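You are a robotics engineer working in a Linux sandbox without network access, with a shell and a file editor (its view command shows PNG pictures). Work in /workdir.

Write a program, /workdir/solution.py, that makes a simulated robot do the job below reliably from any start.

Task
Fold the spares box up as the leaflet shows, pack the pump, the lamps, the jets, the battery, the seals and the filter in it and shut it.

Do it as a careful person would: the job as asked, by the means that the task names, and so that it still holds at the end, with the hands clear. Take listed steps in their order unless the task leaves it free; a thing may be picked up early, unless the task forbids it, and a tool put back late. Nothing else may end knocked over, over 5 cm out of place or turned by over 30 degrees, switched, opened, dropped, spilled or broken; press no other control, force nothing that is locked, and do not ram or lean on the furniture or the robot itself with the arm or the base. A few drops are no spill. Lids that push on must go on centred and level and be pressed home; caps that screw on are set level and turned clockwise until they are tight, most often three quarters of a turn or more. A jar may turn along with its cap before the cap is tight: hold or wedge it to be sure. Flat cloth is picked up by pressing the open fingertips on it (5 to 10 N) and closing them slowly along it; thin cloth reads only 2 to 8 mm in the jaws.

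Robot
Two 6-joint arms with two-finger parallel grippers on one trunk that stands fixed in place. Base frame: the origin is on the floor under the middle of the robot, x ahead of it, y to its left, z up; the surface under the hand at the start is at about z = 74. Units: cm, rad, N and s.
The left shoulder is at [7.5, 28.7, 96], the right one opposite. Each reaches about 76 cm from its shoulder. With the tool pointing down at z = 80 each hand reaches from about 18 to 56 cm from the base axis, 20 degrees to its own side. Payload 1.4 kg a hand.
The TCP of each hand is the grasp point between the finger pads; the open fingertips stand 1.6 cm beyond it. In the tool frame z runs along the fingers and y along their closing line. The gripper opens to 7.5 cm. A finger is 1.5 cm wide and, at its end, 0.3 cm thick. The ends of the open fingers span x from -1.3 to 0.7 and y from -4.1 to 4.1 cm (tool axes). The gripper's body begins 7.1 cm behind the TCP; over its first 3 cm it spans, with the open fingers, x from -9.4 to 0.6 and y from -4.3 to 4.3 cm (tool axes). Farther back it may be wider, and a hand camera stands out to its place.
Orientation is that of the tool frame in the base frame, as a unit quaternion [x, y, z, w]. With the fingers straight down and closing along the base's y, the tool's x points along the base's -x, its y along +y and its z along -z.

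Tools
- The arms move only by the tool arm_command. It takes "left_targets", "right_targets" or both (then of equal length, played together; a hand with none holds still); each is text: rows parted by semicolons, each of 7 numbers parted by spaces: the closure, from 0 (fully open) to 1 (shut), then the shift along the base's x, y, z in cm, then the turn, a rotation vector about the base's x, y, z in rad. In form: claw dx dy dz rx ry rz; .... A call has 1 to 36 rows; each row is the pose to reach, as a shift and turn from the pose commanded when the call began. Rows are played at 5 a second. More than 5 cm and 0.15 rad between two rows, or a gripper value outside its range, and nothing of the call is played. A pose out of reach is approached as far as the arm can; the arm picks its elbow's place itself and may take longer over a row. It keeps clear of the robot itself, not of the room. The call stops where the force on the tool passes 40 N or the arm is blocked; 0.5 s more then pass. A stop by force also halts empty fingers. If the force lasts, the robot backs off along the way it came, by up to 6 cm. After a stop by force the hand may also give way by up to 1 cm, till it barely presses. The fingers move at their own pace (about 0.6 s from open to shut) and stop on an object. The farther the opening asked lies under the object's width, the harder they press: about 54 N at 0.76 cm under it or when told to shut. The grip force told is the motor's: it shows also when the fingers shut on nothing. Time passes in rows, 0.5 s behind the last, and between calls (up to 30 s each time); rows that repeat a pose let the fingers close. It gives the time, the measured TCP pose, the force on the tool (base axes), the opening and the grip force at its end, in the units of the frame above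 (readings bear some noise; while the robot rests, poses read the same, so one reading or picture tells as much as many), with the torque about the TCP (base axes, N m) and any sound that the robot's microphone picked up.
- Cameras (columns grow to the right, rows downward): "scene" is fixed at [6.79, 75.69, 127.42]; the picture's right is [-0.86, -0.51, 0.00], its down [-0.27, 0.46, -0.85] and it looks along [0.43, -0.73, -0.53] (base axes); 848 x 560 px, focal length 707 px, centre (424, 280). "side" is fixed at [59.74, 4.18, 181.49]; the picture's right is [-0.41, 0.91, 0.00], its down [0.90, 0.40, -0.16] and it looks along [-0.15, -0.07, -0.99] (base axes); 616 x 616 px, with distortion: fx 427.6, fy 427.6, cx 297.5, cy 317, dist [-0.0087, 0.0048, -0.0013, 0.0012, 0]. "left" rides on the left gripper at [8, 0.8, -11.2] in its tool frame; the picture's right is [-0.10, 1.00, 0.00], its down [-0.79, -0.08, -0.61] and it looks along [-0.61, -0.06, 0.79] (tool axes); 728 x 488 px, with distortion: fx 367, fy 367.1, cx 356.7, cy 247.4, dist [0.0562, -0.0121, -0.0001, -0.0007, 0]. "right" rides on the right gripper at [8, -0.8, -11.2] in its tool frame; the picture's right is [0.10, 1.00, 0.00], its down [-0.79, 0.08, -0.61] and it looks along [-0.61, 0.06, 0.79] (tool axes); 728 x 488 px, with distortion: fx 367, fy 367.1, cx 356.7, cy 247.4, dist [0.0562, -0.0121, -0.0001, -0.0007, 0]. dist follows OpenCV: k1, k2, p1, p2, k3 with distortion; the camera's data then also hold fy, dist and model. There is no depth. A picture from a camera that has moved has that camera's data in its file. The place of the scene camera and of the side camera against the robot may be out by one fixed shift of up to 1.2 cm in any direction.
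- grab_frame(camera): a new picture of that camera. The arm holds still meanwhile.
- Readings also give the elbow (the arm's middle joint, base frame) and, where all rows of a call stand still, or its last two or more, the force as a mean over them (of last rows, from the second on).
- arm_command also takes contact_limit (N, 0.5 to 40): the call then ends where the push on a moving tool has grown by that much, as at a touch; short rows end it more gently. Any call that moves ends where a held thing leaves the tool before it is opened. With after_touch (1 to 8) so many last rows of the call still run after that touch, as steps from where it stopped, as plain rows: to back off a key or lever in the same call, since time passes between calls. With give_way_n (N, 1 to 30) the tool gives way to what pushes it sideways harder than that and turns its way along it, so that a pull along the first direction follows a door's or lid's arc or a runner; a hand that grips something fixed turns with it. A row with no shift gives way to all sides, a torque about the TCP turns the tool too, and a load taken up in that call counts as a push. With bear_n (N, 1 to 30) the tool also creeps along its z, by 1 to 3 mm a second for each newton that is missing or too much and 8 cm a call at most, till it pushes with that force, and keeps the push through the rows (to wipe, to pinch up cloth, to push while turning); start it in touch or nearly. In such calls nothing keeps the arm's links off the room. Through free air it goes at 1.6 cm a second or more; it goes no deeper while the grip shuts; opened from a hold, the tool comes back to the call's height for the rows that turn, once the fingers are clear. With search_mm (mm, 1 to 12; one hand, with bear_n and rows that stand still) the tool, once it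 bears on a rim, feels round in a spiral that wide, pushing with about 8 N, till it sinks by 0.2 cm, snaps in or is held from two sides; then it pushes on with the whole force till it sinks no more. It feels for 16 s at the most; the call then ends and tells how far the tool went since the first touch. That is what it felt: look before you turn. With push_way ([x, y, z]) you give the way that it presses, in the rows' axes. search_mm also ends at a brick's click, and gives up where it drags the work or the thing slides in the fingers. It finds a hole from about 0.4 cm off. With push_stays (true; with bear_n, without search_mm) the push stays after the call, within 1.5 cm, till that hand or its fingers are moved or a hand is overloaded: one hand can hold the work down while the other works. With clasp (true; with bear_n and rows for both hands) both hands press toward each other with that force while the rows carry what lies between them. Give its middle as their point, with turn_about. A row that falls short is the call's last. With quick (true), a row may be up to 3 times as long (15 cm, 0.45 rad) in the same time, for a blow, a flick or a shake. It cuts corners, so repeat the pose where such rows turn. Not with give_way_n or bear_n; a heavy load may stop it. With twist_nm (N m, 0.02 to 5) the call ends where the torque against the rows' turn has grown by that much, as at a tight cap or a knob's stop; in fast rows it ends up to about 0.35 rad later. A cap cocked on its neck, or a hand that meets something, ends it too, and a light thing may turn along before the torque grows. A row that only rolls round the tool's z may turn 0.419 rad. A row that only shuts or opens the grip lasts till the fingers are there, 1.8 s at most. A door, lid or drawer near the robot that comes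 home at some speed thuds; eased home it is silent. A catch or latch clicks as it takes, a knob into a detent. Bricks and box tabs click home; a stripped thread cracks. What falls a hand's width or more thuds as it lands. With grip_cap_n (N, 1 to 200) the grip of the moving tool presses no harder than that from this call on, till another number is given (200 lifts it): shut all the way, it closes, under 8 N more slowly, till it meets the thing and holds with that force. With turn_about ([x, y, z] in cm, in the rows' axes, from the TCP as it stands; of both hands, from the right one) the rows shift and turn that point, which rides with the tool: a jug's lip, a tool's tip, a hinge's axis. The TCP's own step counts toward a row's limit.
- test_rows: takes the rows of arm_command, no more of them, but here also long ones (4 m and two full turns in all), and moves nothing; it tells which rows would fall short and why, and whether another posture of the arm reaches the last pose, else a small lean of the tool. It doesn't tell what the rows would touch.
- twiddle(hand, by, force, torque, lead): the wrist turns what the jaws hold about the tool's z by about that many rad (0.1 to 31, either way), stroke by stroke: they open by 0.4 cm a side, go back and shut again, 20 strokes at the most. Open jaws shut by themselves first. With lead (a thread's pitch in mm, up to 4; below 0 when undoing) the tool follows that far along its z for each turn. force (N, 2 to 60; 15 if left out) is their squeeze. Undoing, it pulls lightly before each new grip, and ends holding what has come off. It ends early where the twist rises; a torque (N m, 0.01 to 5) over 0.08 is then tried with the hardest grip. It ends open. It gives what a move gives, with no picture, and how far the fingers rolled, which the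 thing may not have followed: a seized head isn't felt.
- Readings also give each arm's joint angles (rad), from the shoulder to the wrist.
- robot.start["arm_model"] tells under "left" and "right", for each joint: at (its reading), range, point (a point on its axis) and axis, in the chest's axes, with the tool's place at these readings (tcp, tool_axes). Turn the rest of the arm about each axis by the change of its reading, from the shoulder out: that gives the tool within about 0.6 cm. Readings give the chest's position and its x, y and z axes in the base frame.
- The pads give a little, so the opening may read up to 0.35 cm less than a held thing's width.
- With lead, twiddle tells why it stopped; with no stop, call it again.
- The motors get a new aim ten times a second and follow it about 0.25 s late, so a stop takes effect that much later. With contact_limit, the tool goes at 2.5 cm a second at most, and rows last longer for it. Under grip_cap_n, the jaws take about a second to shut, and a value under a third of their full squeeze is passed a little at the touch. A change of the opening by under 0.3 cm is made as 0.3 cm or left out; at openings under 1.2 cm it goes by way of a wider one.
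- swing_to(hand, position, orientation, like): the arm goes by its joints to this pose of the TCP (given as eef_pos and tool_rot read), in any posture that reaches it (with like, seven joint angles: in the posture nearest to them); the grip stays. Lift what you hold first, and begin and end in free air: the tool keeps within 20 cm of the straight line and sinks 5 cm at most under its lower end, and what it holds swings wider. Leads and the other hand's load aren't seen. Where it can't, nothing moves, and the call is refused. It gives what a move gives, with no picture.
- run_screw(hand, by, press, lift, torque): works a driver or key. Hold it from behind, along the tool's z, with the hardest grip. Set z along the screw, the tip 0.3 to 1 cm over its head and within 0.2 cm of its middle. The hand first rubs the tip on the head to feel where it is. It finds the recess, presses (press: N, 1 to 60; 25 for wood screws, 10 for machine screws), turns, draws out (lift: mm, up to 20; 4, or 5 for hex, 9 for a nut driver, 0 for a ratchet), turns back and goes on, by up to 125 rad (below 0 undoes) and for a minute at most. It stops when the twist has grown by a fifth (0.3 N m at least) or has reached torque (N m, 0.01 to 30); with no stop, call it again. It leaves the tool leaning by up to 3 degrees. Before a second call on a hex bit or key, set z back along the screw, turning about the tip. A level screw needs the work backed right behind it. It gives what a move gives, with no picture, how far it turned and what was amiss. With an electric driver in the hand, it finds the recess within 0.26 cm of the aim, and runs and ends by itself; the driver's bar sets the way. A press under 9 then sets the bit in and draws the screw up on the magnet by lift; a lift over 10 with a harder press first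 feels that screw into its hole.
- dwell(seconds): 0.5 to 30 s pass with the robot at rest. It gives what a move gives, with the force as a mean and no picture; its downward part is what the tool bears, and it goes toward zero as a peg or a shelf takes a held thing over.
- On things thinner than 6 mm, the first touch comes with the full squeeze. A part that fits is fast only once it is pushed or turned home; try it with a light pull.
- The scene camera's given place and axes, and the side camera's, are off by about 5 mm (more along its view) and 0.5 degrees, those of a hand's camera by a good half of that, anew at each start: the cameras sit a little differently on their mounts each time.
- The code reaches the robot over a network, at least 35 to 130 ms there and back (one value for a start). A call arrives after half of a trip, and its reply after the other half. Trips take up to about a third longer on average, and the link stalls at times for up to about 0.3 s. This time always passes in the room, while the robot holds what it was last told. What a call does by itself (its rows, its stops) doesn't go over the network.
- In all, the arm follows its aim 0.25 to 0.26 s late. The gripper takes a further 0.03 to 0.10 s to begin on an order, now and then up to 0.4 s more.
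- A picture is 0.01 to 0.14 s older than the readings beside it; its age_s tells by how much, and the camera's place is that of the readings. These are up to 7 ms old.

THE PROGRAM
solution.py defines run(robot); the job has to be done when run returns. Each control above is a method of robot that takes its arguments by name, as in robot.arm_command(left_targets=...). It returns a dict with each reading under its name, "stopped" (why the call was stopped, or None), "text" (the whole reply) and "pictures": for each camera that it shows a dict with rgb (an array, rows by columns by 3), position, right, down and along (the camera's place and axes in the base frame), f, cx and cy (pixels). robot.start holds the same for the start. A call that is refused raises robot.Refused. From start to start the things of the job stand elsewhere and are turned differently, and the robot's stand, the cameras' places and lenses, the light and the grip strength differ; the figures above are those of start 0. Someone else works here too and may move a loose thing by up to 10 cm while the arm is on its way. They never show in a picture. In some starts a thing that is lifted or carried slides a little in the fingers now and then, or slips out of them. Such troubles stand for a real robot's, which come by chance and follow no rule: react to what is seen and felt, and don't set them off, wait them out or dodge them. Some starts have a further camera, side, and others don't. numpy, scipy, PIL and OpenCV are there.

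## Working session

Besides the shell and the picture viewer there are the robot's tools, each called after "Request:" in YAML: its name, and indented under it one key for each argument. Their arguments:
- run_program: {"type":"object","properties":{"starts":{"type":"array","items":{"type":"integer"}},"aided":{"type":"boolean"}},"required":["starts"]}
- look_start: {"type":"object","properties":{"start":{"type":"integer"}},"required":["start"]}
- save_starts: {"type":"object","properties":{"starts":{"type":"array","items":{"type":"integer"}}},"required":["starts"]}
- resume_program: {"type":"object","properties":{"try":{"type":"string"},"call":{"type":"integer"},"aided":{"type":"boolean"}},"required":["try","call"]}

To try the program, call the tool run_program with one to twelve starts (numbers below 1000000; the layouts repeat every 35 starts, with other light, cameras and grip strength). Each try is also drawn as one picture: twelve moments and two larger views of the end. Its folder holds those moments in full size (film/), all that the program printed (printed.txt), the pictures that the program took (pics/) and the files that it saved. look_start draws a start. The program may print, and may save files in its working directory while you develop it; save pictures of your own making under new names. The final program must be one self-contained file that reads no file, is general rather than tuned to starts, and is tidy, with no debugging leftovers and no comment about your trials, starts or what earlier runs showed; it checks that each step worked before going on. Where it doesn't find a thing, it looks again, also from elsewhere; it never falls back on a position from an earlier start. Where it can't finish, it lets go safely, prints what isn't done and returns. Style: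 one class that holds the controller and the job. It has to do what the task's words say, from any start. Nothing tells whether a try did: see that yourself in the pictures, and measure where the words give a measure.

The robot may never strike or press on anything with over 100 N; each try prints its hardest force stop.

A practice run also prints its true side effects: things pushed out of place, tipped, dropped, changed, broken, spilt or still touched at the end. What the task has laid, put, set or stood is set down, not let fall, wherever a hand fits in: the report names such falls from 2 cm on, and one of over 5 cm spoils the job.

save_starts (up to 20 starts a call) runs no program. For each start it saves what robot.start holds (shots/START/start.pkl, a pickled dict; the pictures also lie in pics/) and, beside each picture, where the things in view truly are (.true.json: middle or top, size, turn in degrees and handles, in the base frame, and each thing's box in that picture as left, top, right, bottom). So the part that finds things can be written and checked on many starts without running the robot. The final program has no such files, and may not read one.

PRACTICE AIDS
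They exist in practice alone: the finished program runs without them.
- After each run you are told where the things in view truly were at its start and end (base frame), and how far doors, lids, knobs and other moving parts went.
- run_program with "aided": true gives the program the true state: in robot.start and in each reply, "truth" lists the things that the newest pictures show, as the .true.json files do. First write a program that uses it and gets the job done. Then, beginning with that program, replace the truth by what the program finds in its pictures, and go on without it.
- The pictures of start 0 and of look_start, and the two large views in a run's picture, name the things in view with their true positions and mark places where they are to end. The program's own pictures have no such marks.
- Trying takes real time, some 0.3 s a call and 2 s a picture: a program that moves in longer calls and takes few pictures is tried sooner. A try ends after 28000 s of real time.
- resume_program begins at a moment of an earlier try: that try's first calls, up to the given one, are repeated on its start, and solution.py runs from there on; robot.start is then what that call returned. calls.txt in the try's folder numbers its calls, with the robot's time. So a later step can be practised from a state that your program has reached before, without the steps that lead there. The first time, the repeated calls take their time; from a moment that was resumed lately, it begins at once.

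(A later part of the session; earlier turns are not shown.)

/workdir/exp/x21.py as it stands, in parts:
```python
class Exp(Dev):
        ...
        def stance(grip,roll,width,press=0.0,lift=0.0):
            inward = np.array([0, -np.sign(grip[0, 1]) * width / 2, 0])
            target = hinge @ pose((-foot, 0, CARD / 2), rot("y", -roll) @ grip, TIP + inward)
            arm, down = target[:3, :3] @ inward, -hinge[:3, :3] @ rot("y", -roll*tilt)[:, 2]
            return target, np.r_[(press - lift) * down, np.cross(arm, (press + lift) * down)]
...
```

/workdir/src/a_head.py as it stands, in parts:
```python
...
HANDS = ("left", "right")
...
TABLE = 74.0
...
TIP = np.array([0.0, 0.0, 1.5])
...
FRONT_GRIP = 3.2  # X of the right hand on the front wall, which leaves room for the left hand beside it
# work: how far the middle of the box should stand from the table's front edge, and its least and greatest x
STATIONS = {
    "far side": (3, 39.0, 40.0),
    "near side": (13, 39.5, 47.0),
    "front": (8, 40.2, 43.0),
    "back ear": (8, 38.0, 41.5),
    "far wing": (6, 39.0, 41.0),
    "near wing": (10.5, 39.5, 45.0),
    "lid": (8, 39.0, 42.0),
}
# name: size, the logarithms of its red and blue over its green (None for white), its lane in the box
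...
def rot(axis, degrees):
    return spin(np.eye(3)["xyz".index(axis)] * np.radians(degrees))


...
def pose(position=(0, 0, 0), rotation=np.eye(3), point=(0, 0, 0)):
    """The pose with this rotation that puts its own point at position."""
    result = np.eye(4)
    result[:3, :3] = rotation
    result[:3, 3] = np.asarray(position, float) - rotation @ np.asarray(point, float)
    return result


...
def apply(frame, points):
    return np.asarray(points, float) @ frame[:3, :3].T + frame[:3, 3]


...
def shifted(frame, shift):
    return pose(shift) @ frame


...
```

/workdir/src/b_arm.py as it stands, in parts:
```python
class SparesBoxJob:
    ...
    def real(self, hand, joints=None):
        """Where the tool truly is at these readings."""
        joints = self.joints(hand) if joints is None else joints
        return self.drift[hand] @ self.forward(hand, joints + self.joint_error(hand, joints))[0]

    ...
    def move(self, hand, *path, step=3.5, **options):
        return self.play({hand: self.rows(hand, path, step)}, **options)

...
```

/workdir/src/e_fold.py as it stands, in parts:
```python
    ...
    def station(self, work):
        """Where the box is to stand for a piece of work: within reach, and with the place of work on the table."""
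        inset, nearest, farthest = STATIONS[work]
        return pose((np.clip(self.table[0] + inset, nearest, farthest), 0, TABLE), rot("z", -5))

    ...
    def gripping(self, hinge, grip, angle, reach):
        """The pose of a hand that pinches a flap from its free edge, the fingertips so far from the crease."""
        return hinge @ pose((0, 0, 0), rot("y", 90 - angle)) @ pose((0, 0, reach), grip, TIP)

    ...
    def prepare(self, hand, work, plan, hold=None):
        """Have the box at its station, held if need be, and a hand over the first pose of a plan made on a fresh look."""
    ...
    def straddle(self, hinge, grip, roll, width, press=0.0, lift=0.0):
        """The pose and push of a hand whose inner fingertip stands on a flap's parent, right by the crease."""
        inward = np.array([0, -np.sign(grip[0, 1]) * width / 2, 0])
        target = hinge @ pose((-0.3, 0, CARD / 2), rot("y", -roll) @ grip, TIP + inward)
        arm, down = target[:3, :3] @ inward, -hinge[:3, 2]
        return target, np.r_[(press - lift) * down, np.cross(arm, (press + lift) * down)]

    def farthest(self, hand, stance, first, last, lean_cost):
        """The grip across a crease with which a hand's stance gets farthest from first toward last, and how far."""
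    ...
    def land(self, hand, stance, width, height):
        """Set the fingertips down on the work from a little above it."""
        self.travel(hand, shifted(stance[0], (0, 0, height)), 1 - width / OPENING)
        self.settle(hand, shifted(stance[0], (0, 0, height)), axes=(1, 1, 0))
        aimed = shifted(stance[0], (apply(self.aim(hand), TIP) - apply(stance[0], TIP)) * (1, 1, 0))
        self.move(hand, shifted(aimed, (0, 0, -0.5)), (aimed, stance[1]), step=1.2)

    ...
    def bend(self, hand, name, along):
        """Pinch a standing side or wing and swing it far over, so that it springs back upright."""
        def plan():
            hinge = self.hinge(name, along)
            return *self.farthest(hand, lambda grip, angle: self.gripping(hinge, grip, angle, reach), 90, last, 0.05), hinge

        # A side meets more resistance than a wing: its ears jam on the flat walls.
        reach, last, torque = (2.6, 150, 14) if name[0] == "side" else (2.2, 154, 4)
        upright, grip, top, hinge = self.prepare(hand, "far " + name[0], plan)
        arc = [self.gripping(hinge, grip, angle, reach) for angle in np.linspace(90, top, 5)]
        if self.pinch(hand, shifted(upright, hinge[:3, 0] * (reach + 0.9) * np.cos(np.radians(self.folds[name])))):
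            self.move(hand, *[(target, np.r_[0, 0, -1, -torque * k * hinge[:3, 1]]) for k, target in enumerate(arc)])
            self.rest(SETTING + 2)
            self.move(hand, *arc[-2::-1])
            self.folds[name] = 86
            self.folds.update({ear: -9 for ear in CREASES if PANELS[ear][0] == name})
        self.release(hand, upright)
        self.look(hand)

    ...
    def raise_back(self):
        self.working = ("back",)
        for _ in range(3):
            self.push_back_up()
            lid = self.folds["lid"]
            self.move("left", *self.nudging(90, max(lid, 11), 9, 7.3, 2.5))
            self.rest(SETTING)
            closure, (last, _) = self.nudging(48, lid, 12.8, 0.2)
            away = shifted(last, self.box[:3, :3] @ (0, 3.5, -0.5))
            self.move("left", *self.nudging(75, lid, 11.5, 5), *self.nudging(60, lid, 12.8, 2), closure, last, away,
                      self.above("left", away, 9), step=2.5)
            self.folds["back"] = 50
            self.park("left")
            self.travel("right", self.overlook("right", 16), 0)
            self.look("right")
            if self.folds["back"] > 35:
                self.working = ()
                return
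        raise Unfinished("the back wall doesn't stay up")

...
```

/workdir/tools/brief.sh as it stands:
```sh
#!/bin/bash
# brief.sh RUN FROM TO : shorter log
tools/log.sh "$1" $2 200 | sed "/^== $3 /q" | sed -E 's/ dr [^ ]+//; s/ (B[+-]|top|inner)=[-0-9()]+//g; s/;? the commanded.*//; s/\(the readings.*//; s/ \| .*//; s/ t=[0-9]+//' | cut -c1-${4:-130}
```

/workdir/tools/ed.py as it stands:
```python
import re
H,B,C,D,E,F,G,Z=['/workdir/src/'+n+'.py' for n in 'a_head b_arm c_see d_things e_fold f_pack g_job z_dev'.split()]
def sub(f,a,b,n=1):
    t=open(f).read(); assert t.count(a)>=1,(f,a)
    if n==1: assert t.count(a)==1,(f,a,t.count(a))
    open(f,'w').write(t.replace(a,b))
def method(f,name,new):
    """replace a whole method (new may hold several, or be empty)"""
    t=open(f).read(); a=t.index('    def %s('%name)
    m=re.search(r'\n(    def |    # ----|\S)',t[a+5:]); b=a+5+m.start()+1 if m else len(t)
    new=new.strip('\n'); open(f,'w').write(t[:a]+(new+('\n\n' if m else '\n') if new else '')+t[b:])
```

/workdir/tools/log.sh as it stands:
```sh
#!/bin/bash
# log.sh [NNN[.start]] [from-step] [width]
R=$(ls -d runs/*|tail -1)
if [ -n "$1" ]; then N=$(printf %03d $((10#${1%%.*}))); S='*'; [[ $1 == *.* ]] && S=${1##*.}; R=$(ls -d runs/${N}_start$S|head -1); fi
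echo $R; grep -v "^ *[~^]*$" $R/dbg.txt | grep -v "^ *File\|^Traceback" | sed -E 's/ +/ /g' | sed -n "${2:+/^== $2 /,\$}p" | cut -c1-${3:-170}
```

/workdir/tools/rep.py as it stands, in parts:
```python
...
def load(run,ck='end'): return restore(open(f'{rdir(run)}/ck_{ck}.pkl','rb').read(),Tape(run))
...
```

```bash
cd /workdir && tools/brief.sh 95 9 12 150 | head -60; cat > tmp/w1.py <<'EOF'
import sys; sys.path.insert(0,'/workdir/tools')
from rep import *
s=load('95',10)
s.arm_error={h:np.zeros(9) for h in HANDS}; s.drift={h:np.eye(4) for h in HANDS}
for side in (-1,):
 for hand in ('left',):
  for x in (40,42,44,46,48):
    for y in (0,-6):
      out=[]
      for yaw in (8,12,16,20,24,28):
        s.box=pose((x,y,TABLE),rot('z',yaw))
        hinge=s.hinge(('wing',side),22.5)
        try:
            _,grip,top=s.farthest(hand,lambda g,a:s.gripping(hinge,g,a,2.2),90,154,0.05)
            out.append(f"{top:.0f}/{np.degrees(np.arcsin(abs(grip[1,2]))):.0f}{'+-'[int(grip[0,1]<0)]}")
        except Unfinished: out.append('-')
        try:
            _,grip,top=s.farthest(hand,lambda g,a:s.straddle(hinge,g,a,4.5)[0],-3.3,46,0.6)
            out[-1]+=f" p{top:.0f}/{np.degrees(np.arcsin(abs(grip[1,2]))):.0f}"
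        except Unfinished: out[-1]+=' p-'
      print(side,hand,x,y,out)
EOF
python3 tmp/w1.py
```

```text
runs/095_start12
== 9 the right wing call 321 t 0
 321 pry left W- near wing
 323 look l (39.1,0.7,-6) sh 0.94/293 err 0.5,-0.4,0.3 W-=1(1) 
 330 land:1298 l -12.5,22.3,0.2 lag -1.0,0.6,-0.2 F 3,-0,26 w 5.58
 335 look l (39.1,0.7,-6) sh 0.92/284 err 0.5,-0.5,-0.6 W-=23(24) 
 337 pry left W- near wing
 ! stopped 339 land<pry<raise_flap stopped in row 5 (right hand): the force on the tool passed its limit at 40 N 
 340 land:1298 l -12.2,22.4,0.3 lag 0.0,0.0,0.0 F 0,0,1 w 5.34
 345 look l (39.0,0.9,-5) sh 0.91/290 err 0.5,-0.4,0.1 W-=42(40) 
 347 pry left W- near wing
 350 land:1298 l -11.9,22.5,0.3 lag -1.0,0.4,-0.3 F -0,-0,27 w 4.42
 357 look l (39.5,0.8,-4) sh 0.88/272 err 0.4,-0.5,0.1 W-=66(66) 
 359 bend left W-
 365 look l (39.8,1.1,-3) sh 0.90/273 err 0.5,-0.2,-0.3 W-=78(78) 
 367 bend left W-
 373 look l (39.7,1.4,-3) sh 0.91/284 err 0.6,0.0,0.3 W-=78(78) 
 375 bend left W-
 376 look l (39.7,1.3,-3) sh 0.95/272 err 0.6,-0.1,0.2 W-=78(78) 
 384 look l (39.9,1.3,-3) sh 0.94/267 err 0.6,-0.2,0.4 W-=79(79) 
 386 bend left W-
 387 look l (39.9,1.4,-3) sh 0.91/273 err 0.6,-0.1,0.4 W-=79(79) 
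 390 look l (40.0,1.4,-3) sh 0.94/267 err 0.7,-0.1,0.4 W-=79(79) 
 398 look l (40.1,1.4,-2) sh 0.93/276 err 0.6,-0.1,-0.4 W-=79(79) 
 400 bend left W-
 401 look l (40.1,1.3,-2) sh 0.94/267 err 0.6,-0.2,-0.4 W-=79(79) 
 404 look l (40.1,1.4,-2) sh 0.92/274 err 0.6,-0.1,-0.3 W-=79(79) 
 412 look l (39.9,1.4,-2) sh 0.95/269 err 0.6,-0.2,-0.4 W-=79(80) 
 414 bend left W-
 420 look l (39.6,1.4,-2) sh 0.94/268 err 0.6,-0.1,0.5 W-=80(80) 
== 10 the left wing call 422 t 766
 422 pry left W+ far wing
 423 look l (39.6,1.3,-2) sh 0.97/265 err 0.6,-0.2,0.5 W+=1(1) 
 428 land:1298 l 12.5,22.9,-0.0 lag -1.3,-0.3,-0.2 F -3,0,24 w 5.63
 433 look l (39.6,1.2,-3) sh 0.99/267 err 0.6,-0.4,0.4 W+=22(23) 
 435 pry left W+ far wing
 438 land:1298 l 12.2,22.7,-0.1 lag -1.2,-0.1,-0.1 F -3,-0,25 w 5.29
 443 look l (39.6,1.3,-2) sh 0.97/271 err 0.6,-0.3,-0.4 W+=42(41) 
 445 pry left W+ far wing
 449 land:1298 l 11.6,22.8,-0.0 lag -1.2,-0.2,-0.2 F -1,1,24 w 4.44
 456 look l (39.7,1.3,-2) sh 0.97/269 err 0.6,-0.3,-0.3 W+=66(67) 
 458 bend left W+
 464 look l (39.9,1.4,-2) sh 0.96/260 err 0.6,-0.2,0.6 lid=4(-0) W+=86(89) 
 466 bend left W+
 472 look l (40.1,1.3,-2) sh 0.94/269 err 0.7,-0.2,-0.1 lid=4(-0) W+=88(89) 
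== 11 the lid's flap call 474 t 862
 474 pry left flap lid
 475 look l (40.0,1.4,-2) sh 0.92/284 err 0.6,-0.1,-0.1 flap=1(1) 
 480 land:1298 l 0.0,31.4,-0.0 lag -0.2,-0.1,0.1 F -1,-1,24 w 5.68
 485 look l (40.1,1.4,-2) sh 0.93/286 err 0.7,-0.1,-0.1 flap=23(23) 
 487 pry left flap lid
 490 land:1298 l 0.1,31.4,-0.1 lag -0.3,-0.3,0.2 F -0,-1,25 w 5.34
 495 look l (40.0,1.4,-2) sh 0.93/289 err 0.6,-0.2,-0.2 flap=41(40) 
 497 lift_lid
 499 look r (40.1,1.5,-2) sh 0.88/267 err 0.7,-0.1,-0.1 flap=44 
 505 look l (40.1,1.4,-2) sh 0.92/218 err 0.7,-0.2,-0.3 flap=40(40) 
 510 land:1298 l -0.1,31.1,0.4 lag -0.6,-0.2,-0.3 F 1,1,16 w 4.51
 518 look l (40.1,1.4,-2) sh 0.94/272 err 0.6,-0.2,-0.1 back=22 lid=1(-0) 
== 12 the back wall call 520 t 941
-1 left 40 0 ['146/24- p46/0', '148/12- p-', '150/12- p-', '- p-', '- p-', '- p-']
-1 left 40 -6 ['148/24- p46/0', '148/12- p-', '150/12- p-', '- p-', '- p-', '- p-']
-1 left 42 0 ['146/35- p46/0', '148/24- p46/0', '148/12- p46/0', '150/12- p-', '150/0- p-', '- p-']
-1 left 42 -6 ['146/24- p46/0', '148/24- p46/0', '150/12- p46/0', '150/12- p-', '150/0- p-', '- p-']
-1 left 44 0 ['142/35- p46/0', '146/35- p46/0', '148/24- p46/0', '150/12- p46/0', '150/12- p46/0', '150/0- p-']
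-1 left 44 -6 ['146/35- p46/0', '146/24- p46/0', '148/24- p46/0', '150/12- p46/0', '150/12- p46/0', '150/0- p-']
-1 left 46 0 ['140/35- p46/0', '144/35- p46/0', '146/24- p46/0', '148/24- p46/0', '150/12- p46/0', '150/12- p46/0']
-1 left 46 -6 ['142/35- p44/0', '146/35- p46/0', '148/24- p46/0', '148/24- p46/0', '150/12- p46/0', '150/12- p46/0']
-1 left 48 0 ['138/43- p46/0', '142/35- p44/0', '146/35- p46/0', '148/24- p46/0', '148/24- p46/0', '150/12- p46/0']
-1 left 48 -6 ['142/43- p40/0', '146/35- p44/0', '146/24- p46/0', '148/24- p46/0', '148/12- p46/0', '150/12- p46/0']
```

```bash
cd /workdir && cat src/d_things.py src/f_pack.py
```

```text
    # ---------------------------------------------------------------- the table and the cartons in pictures

    def laid_flat(self, view, grid):
        """The logarithm of a picture's colours at the points of a grid, and which of them it shows."""
        pixels = project(view, grid).astype(np.float32)
        seen = (cv2.remap(view["clear"], pixels, None, cv2.INTER_LINEAR) > 0.99) & (apply(inverse(view["pose"]), grid)[..., 2] > 1)
        return np.log(cv2.remap(view["rgb"], pixels, None, cv2.INTER_LINEAR) + 6), seen

    def find_table(self, views):
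        """The table's front edge and its two ends: the first straight lines on the way out from the blank."""
        xs, ys = np.arange(14, 60, 0.4), np.arange(-72, 72, 0.4)
        steps = [[], []]
        for view in views:
            colour, seen = self.laid_flat(view, table_grid(xs, ys, TABLE))
            seen &= cv2.dilate((colour[..., 0] - colour[..., 2] > 0.2).astype(np.uint8), np.ones((5, 5))) == 0
            for axis in (0, 1):
                step = np.linalg.norm(np.roll(colour, 1, axis) - np.roll(colour, -1, axis), axis=2)
                step = cv2.dilate(step, np.ones((3, 1) if axis == 0 else (1, 3)))
                steps[axis].append(np.where(np.roll(seen, 2, axis) & np.roll(seen, -2, axis), step > 0.13, np.nan))

        def first(places, marks):
            count = np.isfinite(marks).sum(0)
            ends = np.flatnonzero((count < 15) | (np.nansum(marks, 0) > 0.55 * count))
            return places[ends[0] if len(ends) else -1]

        near = xs < self.box[0, 3] + 5
        front = first(xs[near][::-1], np.hstack(steps[0]).T[np.tile(abs(ys) < 50, len(views))][:, near][:, ::-1])
        marks = np.vstack([step[xs > front + 2] for step in steps[1]])
        blank = self.obstacles()[:, 1]
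        right, left = ys < min(-35, blank.min() - 3), ys > max(35, blank.max() + 3)
        return front - 0.7, first(ys[right][::-1], marks[:, right][:, ::-1]), first(ys[left], marks[:, left])

    def patches(self, view, name):
        """The patches of a carton's colour over the table: their points, and which of these border on something hidden."""
        if "grid" not in view:
            front, right, left = self.table
            view["grid"] = table_grid(np.arange(front, 86, 0.16), np.arange(right - 1, left + 1, 0.16), TABLE + 1.5)
            colour, view["seen"] = self.laid_flat(view, view["grid"])
            chroma, level = colour[..., ::2] - colour[..., 1:2], colour.mean(2)
            grey = view["seen"] & (np.linalg.norm(chroma, axis=2) < 0.2)
            grey &= abs(level - np.percentile(level[grey], 35)) < 0.3 if grey.sum() > 100 else True
            white, usual = (np.median(chroma[grey], 0), np.median(level[grey])) if grey.sum() > 100 else (0, level.mean())
            weight, total = (cv2.blur(cv2.blur((grey * x).astype(np.float32), (75, 75)), (75, 75)) for x in (1, level - usual))
            view["chroma"], view["level"] = chroma - white, level - usual - total / (weight + 0.02)
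        hue, strength = CARTONS[name][1], np.linalg.norm(view["chroma"], axis=2)
        if hue is None:
            mask = (strength < 0.17) & (view["level"] > 0.36)
        else:
            mask = (view["chroma"] @ unit(hue) > 0.972 * strength) & (strength > 0.38 * np.linalg.norm(hue) - 0.06)
        mask = cv2.morphologyEx((mask & view["seen"]).astype(np.uint8), cv2.MORPH_CLOSE, np.ones((5, 5)))
        count, labels, stats, _ = cv2.connectedComponentsWithStats(cv2.morphologyEx(mask, cv2.MORPH_OPEN, np.ones((4, 4))))
        cut = cv2.dilate((~view["seen"]).astype(np.uint8), np.ones((7, 7))) > 0
        return [(view["grid"][labels == k], cut[labels == k]) for k in range(1, count) if 3.5 < stats[k, 4] * 0.16 ** 2 < 70]

    def fit_carton(self, view, name, points, cut, size):
        """The pose of a carton of this size whose outline fits a patch, and the misfit."""
        eye, corners = view["pose"][:3, 3], block(size)
        angles = np.arange(32) * np.pi / 16
        ways = np.array([np.cos(angles), np.sin(angles), 0 * angles])
        whole = ~cut[(points @ ways).argmax(0)]
        reach = (points @ ways).max(0) + 0.05

        def placed(x):
            frame = pose((*x[:2], TABLE), rot("z", x[2]))
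            return shifted(frame, (0, 0, CARD * self.in_box(frame)))

        def misses(x):
            rays = apply(placed(x), corners) - eye
            extent = (eye + rays * (points[0, 2] - eye[2]) / rays[:, 2:]) @ ways
            top, outer = extent[1::2].max(0), extent.max(0)
            likely = top if CARTONS[name][1] is None else outer
            miss = reach - np.clip(reach, top, outer) + 0.25 * (reach - likely)
            return np.where(whole, miss, np.maximum(miss, 0))

        fits = [least_squares(misses, np.r_[points.mean(0)[:2], yaw], loss="soft_l1", f_scale=0.15, x_scale=(1, 1, 25), max_nfev=15)
                for yaw in (0, 45, 90, 135)]
        best = min(fits, key=lambda fit: fit.cost)
        return placed(best.x), np.sqrt(np.mean(best.fun ** 2)) + 0.5 * (1 - whole.mean())

    def spot(self, view, name):
        """A carton as one view shows it, lying flat or on its edge, or None."""
        length, width, height = CARTONS[name][0]
        found = []
        for points, cut in self.patches(view, name):
            for size, odd in (((length, width, height), 0.0), ((length, height, width), 0.15)):
                frame, misfit = self.fit_carton(view, name, points, cut, size)
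                found.append({"pose": frame, "size": size, "misfit": misfit + odd})
                if misfit < 0.2 or misfit > 1.5:
                    break
        best = min(found, key=lambda carton: carton["misfit"], default=None)
        return best if best and best["misfit"] < 0.7 else None

    def in_box(self, frame):
        x, y, _ = apply(inverse(self.box), frame[:3, 3])
        return bool(self.folds["front"] > 60 and abs(x) < 10 and abs(y) < 7.6)

    def note_cartons(self, views, names=CARTONS):
        """Take over where these views show the cartons; tells which were seen."""
        seen = set()
        for name in names:
            found = [(carton["misfit"] + np.linalg.norm(gap(view["pose"], carton["pose"])[:3]) / 300, carton)
                     for view in views for carton in [self.spot(view, name)] if carton]
            if found:
                doubt, carton = min(found, key=lambda entry: entry[0])
                if doubt < 0.65:
                    self.cartons[name] = carton
                    seen.add(name)
        return seen

    def search(self, name):
        """Look for a carton with the fixed cameras, then with each hand's from several places."""
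        for hand in HANDS:
            self.park(hand)
        if self.note_cartons([self.view(camera) for camera in (*self.fixed, *HANDS)], [name]):
            return
        last = self.cartons[name]["pose"][1, 3] if name in self.cartons else 0
        for hand in HANDS if last > 0 else HANDS[::-1]:
            way = 1 if hand == "left" else -1
            for x, y, turn, lean in ((36, 46, 0, 0), (54, 44, 0, 25), (54, 20, -10, 30), (36, 16, -30, 0), (40, 34, -80, 0)):
                self.travel(hand, pose((x, way * y, TABLE + 22), rot("z", way * turn) @ rot("y", -lean) @ DOWN), 0)
                if self.note_cartons([self.view(hand)], [name]):
                    return self.park(hand)
            self.park(hand)
        raise Unfinished(f"the {name} isn't to be seen")

    # ---------------------------------------------------------------- moving the cartons

    def grips(self, size, rough):
        """Ways to take a carton, in its own frame, the easiest first: (tool pose, span between the fingers)."""
        options = []
        for lean, height in ((0, 0.6), (10, 0.6), (20, 0.7), (30, 0.7), (39, 0.8), (46, 0.9), (51, 1.1), (-12, 0.6), (-22, 0.7), (-32, 0.8)):
            for turn in (0, 180, 90, 270):
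                deep, wide = size[:2] if turn % 180 == 0 else size[1::-1]
                for skew in (0, 12, -12, 25, -25, 38, -38) if rough and lean > 35 else (0,):
                    span = wide * np.cos(np.radians(skew)) + min(deep, 4) * abs(np.sin(np.radians(skew)))
                    for back in (0, deep / 5, deep / 2.7) if rough and lean > 35 else (0,):
                        frame = rot("z", turn + skew)
                        grip = pose(frame @ (-back, 0, height), frame @ rot("y", -lean) @ DOWN, TIP)
                        if span < 6.1:
                            options.append((0.03 * abs(lean) + 0.05 * abs(skew) + back + 0.7 * (turn % 180 > 0), grip, span))
        return [option[1:] for option in sorted(options, key=lambda option: option[0])]

    def is_free(self, name, place, margin):
        """Whether a carton at this pose keeps a margin from the others."""
        points = apply(place, block(self.cartons[name]["size"], 0.8))
        return not any((abs(apply(inverse(other["pose"]), points)[:, :2]) < np.array(other["size"][:2]) / 2 + margin).all(1).any()
                       for key, other in self.cartons.items() if key != name)

    def box_places(self, leeway, name, hand):
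        """Poses for a carton in the box, its own place first: the left hand fills the back row, the right the front."""
        length, width, _ = self.cartons[name]["size"]
        own = np.array([CARTONS[name][2], 6.7 - length / 2 if hand == "left" else length / 2 - 6.2, CARD])
        spots = cuboid(np.linspace(width / 2 - 7.4, 7.4 - width / 2, 9), np.linspace(length / 2 - 6.2, 6.7 - length / 2, 5), (CARD,))
        spots = sorted([own, *spots, *(own + cuboid((-0.5, 0, 0.5), (-0.5, 0.5), (0,)))], key=lambda spot: np.linalg.norm(spot - own))
        places = [self.box @ pose(spot, rot("z", 90)) for spot in spots if np.linalg.norm(spot - own) < leeway]
        places = [place for place in places if self.is_free(name, place, 0.3)][:8]
        return lambda grip: [place @ pose(rotation=rot("z", turn)) for place in places for turn in (0, 180)]

    def table_places(self, name, hand):
        """Poses for a carton on the table, aside from the work and handy for its arm."""
        front, right, left = self.table
        spots = cuboid(np.arange(max(front + 6, 27), 62, 2), np.arange(right + 5, left - 4.9, 1.5), (TABLE,))
        spots = spots[~self.in_the_way(spots, 4.0) & ((abs(spots[:, 1]) > 32) | (spots[:, 0] < 44))]
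        for key, other in self.cartons.items():
            spots = spots[(np.linalg.norm(spots - other["pose"][:3, 3], axis=1) > 7.5) | (key == name)]
        reach = np.linalg.norm((spots - self.chain[hand]["points"][0])[:, :2], axis=1)
        cost = np.maximum(reach - 42, 0) + 0.25 * np.linalg.norm(spots - self.cartons[name]["pose"][:3, 3], axis=1)
        spots = spots[np.argsort(cost)][reach[np.argsort(cost)] < 56][:60:3]
        return lambda grip: [pose(spot, rot("z", self.bearing(hand, spot) + turn + 180 - heading(grip)))
                             for turn in (0, 40, -40) for spot in spots]

    def in_the_way(self, points, margin):
        """Which points lie where the blank and the hands beside it will be."""
        if self.folds["back"] > 30:
            return within(_symmetric([(13, -14.0), (13, 26.0)]), apply(inverse(self.box), points), margin)
        room = _symmetric([(11, -25.0), (19, -17.0), (19, 29.0), (11, 37.5)])
        stands = [self.station(work) for work in ("far side", "near side")][::self.mirror]
        way = [blend(self.box, stands[0], share) for share in np.linspace(0, 1, 6)]
        return np.any([within(room, apply(inverse(frame), points), margin) for frame in way + stands], 0)

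    def plan_move(self, name, leeway=None):
        """A hand, a grip and a goal for a carton, or None: on the table, or within leeway of its own place in the box."""
        carton, points = self.cartons[name], self.obstacles(name)
        points = points[points[:, 2] > TABLE + 0.45]
        distances = {hand: np.linalg.norm((carton["pose"][:3, 3] - self.chain[hand]["points"][0])[:2]) for hand in HANDS}
        for hand in sorted(HANDS, key=distances.get):
            places = self.box_places(leeway, name, hand) if leeway else self.table_places(name, hand)
            for grip, span in self.grips(carton["size"], not leeway) if distances[hand] < 75 else ():
                pick = carton["pose"] @ grip
                if np.linalg.norm((apply(pick, (0, 0, -22)) - self.chain[hand]["points"][0])[:2]) > 58 or not self.reaches(hand, pick):
                    continue
                opening = next((w for w in np.minimum(span + np.array([3, 2, 1.2]), OPENING) if clearance(pick, w, points) > 0.3), None)
                for goal in places(grip) if opening else ():
                    if clearance(goal @ grip, span + 0.8, points) > 0.15 and self.reaches(hand, goal @ grip):
                        return {"hand": hand, "grip": grip, "span": span, "opening": opening, "goal": goal}
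        return None

    def close_in(self, name, leeway):
        """Go over a carton and look at it until it lies as the plan takes it to."""
        for _ in range(6):
            plan = (leeway and self.plan_move(name, leeway)) or self.plan_move(name)
            if plan is None:
                raise Unfinished(f"there is no way to take the {name}")
            hand, before = plan["hand"], self.cartons[name]
            self.park(OTHER[hand])
            self.travel(hand, self.above(hand, before["pose"] @ plan["grip"], 8), 0)
            self.take_stock(hand)
            if not self.note_cartons([self.view(hand)], [name]):
                self.search(name)
                continue
            carton = self.cartons[name]
            turn = wrap(heading(carton["pose"]) - heading(before["pose"]), 180)
            carton["pose"] = pose(carton["pose"][:3, 3], rot("z", heading(before["pose"]) + turn))
            if (abs(turn) < 10 and np.linalg.norm(gap(carton["pose"], before["pose"])[:3]) < 1.5 and carton["size"] == before["size"]
                    and self.reaches(hand, carton["pose"] @ plan["grip"])):
                return plan
        raise Unfinished(f"the {name} can't be made out")

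    def move_carton(self, name, leeway=None):
        """Carry a carton into the box, or else to a handy place on the table, and see where it lies then."""
        plan = self.close_in(name, leeway)
        hand, grip, goal = plan["hand"], plan["grip"], plan["goal"]
        pick = self.cartons[name]["pose"] @ grip
        self.move(hand, 1 - plan["opening"] / OPENING, self.above(hand, pick, 5), self.above(hand, pick, 2.2), step=2)
        self.lower(hand, pick, 2.2)
        self.move(hand, 1, grip_cap_n=30)
        carton = self.cartons.pop(name)
        if self.carry_carton(hand, goal @ grip):
            carton["pose"] = goal
        self.cartons[name] = carton
        self.move(hand, 1 - (max(self.width(hand), 1.5) + 1.0) / OPENING)
        self.move(hand, self.above(hand, self.aim(hand), max(2, TABLE + 10 - apply(self.aim(hand), TIP)[2])))
        self.move(hand, 0)
        if not self.note_cartons([self.view(hand)], [name]):
            self.search(name)

    def carry_carton(self, hand, put):
        """Set what a hand holds down at put; tells whether it stayed in the fingers."""
        def holds():
            return self.width(hand) > 1.0

        boxed = self.in_box(put)
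        hover = self.above(hand, put, 8.5 if boxed else 3)
        for _ in range(3):
            if not holds() or not self.travel(hand, hover, 1, lowest=5):
                break
        if holds() and boxed:
            before = self.box
            self.look(hand)
            put = self.box @ inverse(before) @ put
            self.move(hand, self.above(hand, put, 8.5), self.above(hand, put, 2.6), step=2)
        if not holds():
            return False
        self.lower(hand, shifted(put, (0, 0, -0.3)), 2.9)
        return holds()

    def clear_table(self):
        """Set aside the cartons that lie where the folding will go on."""
        for name in CARTONS:
            if name not in self.cartons:
                self.search(name)
        for _ in range(14):
            names = [name for name, carton in self.cartons.items()
                     if self.in_the_way(apply(carton["pose"], block(carton["size"])), 0.0).any()]
            if not names:
                return
            self.move_carton(next((name for name in names if self.plan_move(name)), names[0]))
        raise Unfinished("the cartons stay in the way")

    def pack(self, name):
        for leeway in (1.3, 1.3, 3, 20, 20, 20):
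            self.move_carton(name, leeway)
            if self.in_box(self.cartons[name]["pose"]):
                return
        raise Unfinished(f"the {name} doesn't get into the box")

    def check_packing(self):
        """Look into the box and pack again what isn't seen there."""
        for _ in range(4):
            self.park("left")
            self.travel("right", self.box @ pose((3, -1, 13), DOWN), 0)
            seen = self.note_cartons(self.look("right")[:1])
            missing = [name for name in CARTONS if name not in seen or not self.in_box(self.cartons[name]["pose"])]
            for name in missing:
                self.search(name)
            missing = [name for name in missing if not self.in_box(self.cartons[name]["pose"])]
            if not missing:
                return
            for name in missing:
                self.pack(name)
        raise Unfinished("the cartons don't stay in the box")
```

```bash
cd /workdir && cat > tmp/e1.py <<'EOF'
import sys; sys.path.insert(0,'/workdir/tools')
from ed import *
sub(H,'''# work: how far the middle of the box should stand from the table's front edge, and its least and greatest x
STATIONS = {
    "far side": (3, 39.0, 40.0),
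    "near side": (13, 39.5, 47.0),
    "front": (8, 40.2, 43.0),
    "back ear": (8, 38.0, 41.5),
    "far wing": (6, 39.0, 41.0),
    "near wing": (10.5, 39.5, 45.0),
    "lid": (8, 39.0, 42.0),
}''','''# work: how far the middle of the box should stand from the table's front edge, its least and greatest x, its heading
STATIONS = {
    "far side": (3, 39.0, 40.0, -5),
    "near side": (13, 39.5, 47.0, -5),
    "front": (8, 40.2, 43.0, -5),
    "back ear": (8, 38.0, 41.5, -5),
    "far wing": (6, 39.0, 41.0, -5),
    "near wing": (10.5, 39.5, 45.0, -5),
    "near wing's swing": (10, 43.0, 45.0, 20),
    "lid": (8, 39.0, 42.0, -5),
}''')
sub(E,'''        inset, nearest, farthest = STATIONS[work]
        return pose((np.clip(self.table[0] + inset, nearest, farthest), 0, TABLE), rot("z", -5))''','''        inset, nearest, farthest, turn = STATIONS[work]
        return pose((np.clip(self.table[0] + inset, nearest, farthest), 0, TABLE), rot("z", turn))''')
sub(E,'''self.prepare(hand, "far " + name[0], plan)''','''self.prepare(hand, "near wing's swing" if name == ("wing", -1) else "far " + name[0], plan)''')
sub(E,'''        self.move(hand, shifted(aimed, (0, 0, -0.5)), (aimed, stance[1]), step=1.2)''','''        self.move(hand, shifted(aimed, (0, 0, -0.5)), (aimed, stance[1] / 2), step=1.2)
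        felt = np.clip((apply(aimed, TIP) - apply(self.real(hand), TIP))[2], -0.8, 0.3)
        self.drift[hand] = shifted(self.drift[hand], (0, 0, felt))
        self.move(hand, (aimed, stance[1]), step=1.2)''')
sub(E,'''if self.folds["back"] > 35:''','''if self.folds["back"] > 30:''')
sub(F,'''if self.folds["back"] > 30:''','''if self.locked:''')
EOF
python3 tmp/e1.py; grep -n "def track" -A75 src/c_see.py; grep -n "def look" -A45 src/c_see.py
```

```text
248:    def track(self, views):
249-        """Fit the box to new views; the creases that are being worked may stand at any angle."""
250-        def doubt(view):
251-            return np.repeat((0.3, 0.01) if view["camera"] in HANDS else (0.03, 0.0004), 3)
252-
253-        def fit(box, folds, reaches, loose, panels):
254-            spread = {name: 6.0 if name in loose else 0.02 if name in self.locked else 3.0 for name in CREASES}
255-            return self.fit_box(views, box, folds, (1.5, 1.5, 0.02, 0.001, 0.001, 0.08), spread, doubt, reaches, panels)
256-
257-        sure = ~CARRIES[:, [CREASES.index(name) for name in self.working]].any(1)
258-        result = fit(self.box, self.folds, (45, 30, 18, 10, 5), (), sure)
259-        if result["share"] < 0.5:
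260-            poses = [view["pose"] for view in views]
261-            for view in views:
262-                self.place(view)
263-            box = self.find_box(views, heading(self.box) + np.arange(-48, 49, 4))
264-            second = result if box is None else fit(box, self.folds, (30, 18, 10, 5), (), sure)
265-            if second["hits"] > result["hits"]:
266-                result = second
267-            else:
268-                for view, frame in zip(views, poses):
269-                    view["pose"] = frame
270-        folds, loose = result["folds"], {}
271-        for name in self.working:
272-            loose.update(self.scan_folds(views, result["box"], {**folds, **loose}, name))
273-        return fit(result["box"], {**folds, **loose}, (18, 10, 5, 3) if len(loose) > len(self.working) else (10, 5, 3), loose, None)
274-
275-    def look(self, hand):
276-        """Measure the box, its creases, and where this hand truly is beside it."""
277-        self.take_stock(hand)
278-        for attempt in range(3):
279-            self.drift[hand] = np.eye(4)
280-            views = [self.view(camera) for camera in (hand, *self.fixed[:attempt + 1])]
281-            told = views[0]["pose"]
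282-            fit = self.track(views)
283-            if fit["share"] > 0.35 and fit["hits"] > 40:
284-                self.box, self.folds = pose((*fit["box"][:2, 3], TABLE), rot("z", heading(fit["box"]))), fit["folds"]
285-                self.drift[hand], self.watcher = views[0]["pose"] @ inverse(told), hand
286-                return views
287-            self.move(hand, self.above(hand, self.aim(hand), 8) if attempt == 0 else self.overlook(hand))
288-        raise Unfinished("the box can't be made out")
289-
290-    def overlook(self, hand, height=25):
291-        """A pose from which a hand's camera sees the box."""
292-        way = 1 if hand == "right" else -1
293-        return pose((np.clip(self.box[0, 3] - 2, 34, 40), -14 * way + 6, TABLE + height), rot("z", 55 * way) @ DOWN)
294-
295-    def locate_view(self, view):
296-        """A view's pose against the flat blank, with its information matrix, or None."""
297-        for search in (False, True):
298-            box = self.find_box([view], heading(self.box) + np.arange(-12, 13, 3)) if search else self.box
299-            if box is not None:
300-                moved = dict(view)
301-                fit = self.fit_box([moved], box, self.folds, np.full(6, 1e-5), dict.fromkeys(CREASES, 0.01),
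302-                                   lambda _: np.repeat((1.5, 0.06), 3), (60, 45, 30, 20, 12, 7, 4, 3, 3))
303-                if fit["share"] > 0.6 and fit["hits"] > 50:
304-                    return {**moved, "in box": inverse(box) @ moved["pose"], "information": fit["information"][-6:, -6:]}
305-        return None
306-
307-    def calibrate(self, sightings):
308-        """Find the arms' and the fixed cameras' errors, and the blank's pose, from views of the blank."""
309-        spread = np.r_[5, 5, 0.2, np.tile(np.r_[np.full(6, 0.03), 0.02, 0.02, 0.03], 2),
310-                       np.tile([0.9, 0.9, 0.9, 0.008, 0.008, 0.008], len(self.fixed))]
311-        first = self.box
312-        for hand in HANDS:
313-            self.drift[hand] = np.eye(4)
314-        roots = []
315-        for view in sightings:
316-            play = np.r_[np.full(3, 0.12), np.full(3, 0.004)] if view["camera"] in HANDS else np.full(6, 1e-4)
317-            roots.append(np.linalg.cholesky(np.linalg.inv(np.linalg.inv(view["information"]) + np.diag(play ** 2))).T)
318-
319-        def residuals(x):
320-            self.box = about(first[:3, 3], np.r_[x[:2], 0, 0, 0, x[2]]) @ first
321-            for k, hand in enumerate(HANDS):
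322-                self.arm_error[hand] = x[3 + 9 * k:12 + 9 * k]
323-            for k, camera in enumerate(self.fixed):
275:    def look(self, hand):
276-        """Measure the box, its creases, and where this hand truly is beside it."""
277-        self.take_stock(hand)
278-        for attempt in range(3):
279-            self.drift[hand] = np.eye(4)
280-            views = [self.view(camera) for camera in (hand, *self.fixed[:attempt + 1])]
281-            told = views[0]["pose"]
282-            fit = self.track(views)
283-            if fit["share"] > 0.35 and fit["hits"] > 40:
284-                self.box, self.folds = pose((*fit["box"][:2, 3], TABLE), rot("z", heading(fit["box"]))), fit["folds"]
285-                self.drift[hand], self.watcher = views[0]["pose"] @ inverse(told), hand
286-                return views
287-            self.move(hand, self.above(hand, self.aim(hand), 8) if attempt == 0 else self.overlook(hand))
288-        raise Unfinished("the box can't be made out")
289-
290-    def overlook(self, hand, height=25):
291-        """A pose from which a hand's camera sees the box."""
292-        way = 1 if hand == "right" else -1
293-        return pose((np.clip(self.box[0, 3] - 2, 34, 40), -14 * way + 6, TABLE + height), rot("z", 55 * way) @ DOWN)
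294-
295-    def locate_view(self, view):
296-        """A view's pose against the flat blank, with its information matrix, or None."""
297-        for search in (False, True):
298-            box = self.find_box([view], heading(self.box) + np.arange(-12, 13, 3)) if search else self.box
299-            if box is not None:
300-                moved = dict(view)
301-                fit = self.fit_box([moved], box, self.folds, np.full(6, 1e-5), dict.fromkeys(CREASES, 0.01),
302-                                   lambda _: np.repeat((1.5, 0.06), 3), (60, 45, 30, 20, 12, 7, 4, 3, 3))
303-                if fit["share"] > 0.6 and fit["hits"] > 50:
304-                    return {**moved, "in box": inverse(box) @ moved["pose"], "information": fit["information"][-6:, -6:]}
305-        return None
306-
307-    def calibrate(self, sightings):
308-        """Find the arms' and the fixed cameras' errors, and the blank's pose, from views of the blank."""
309-        spread = np.r_[5, 5, 0.2, np.tile(np.r_[np.full(6, 0.03), 0.02, 0.02, 0.03], 2),
310-                       np.tile([0.9, 0.9, 0.9, 0.008, 0.008, 0.008], len(self.fixed))]
311-        first = self.box
312-        for hand in HANDS:
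313-            self.drift[hand] = np.eye(4)
314-        roots = []
315-        for view in sightings:
316-            play = np.r_[np.full(3, 0.12), np.full(3, 0.004)] if view["camera"] in HANDS else np.full(6, 1e-4)
317-            roots.append(np.linalg.cholesky(np.linalg.inv(np.linalg.inv(view["information"]) + np.diag(play ** 2))).T)
318-
319-        def residuals(x):
320-            self.box = about(first[:3, 3], np.r_[x[:2], 0, 0, 0, x[2]]) @ first
```

```bash
cd /workdir && python3 tools/build.py - && nproc
```

```text
2034 lines
2
```

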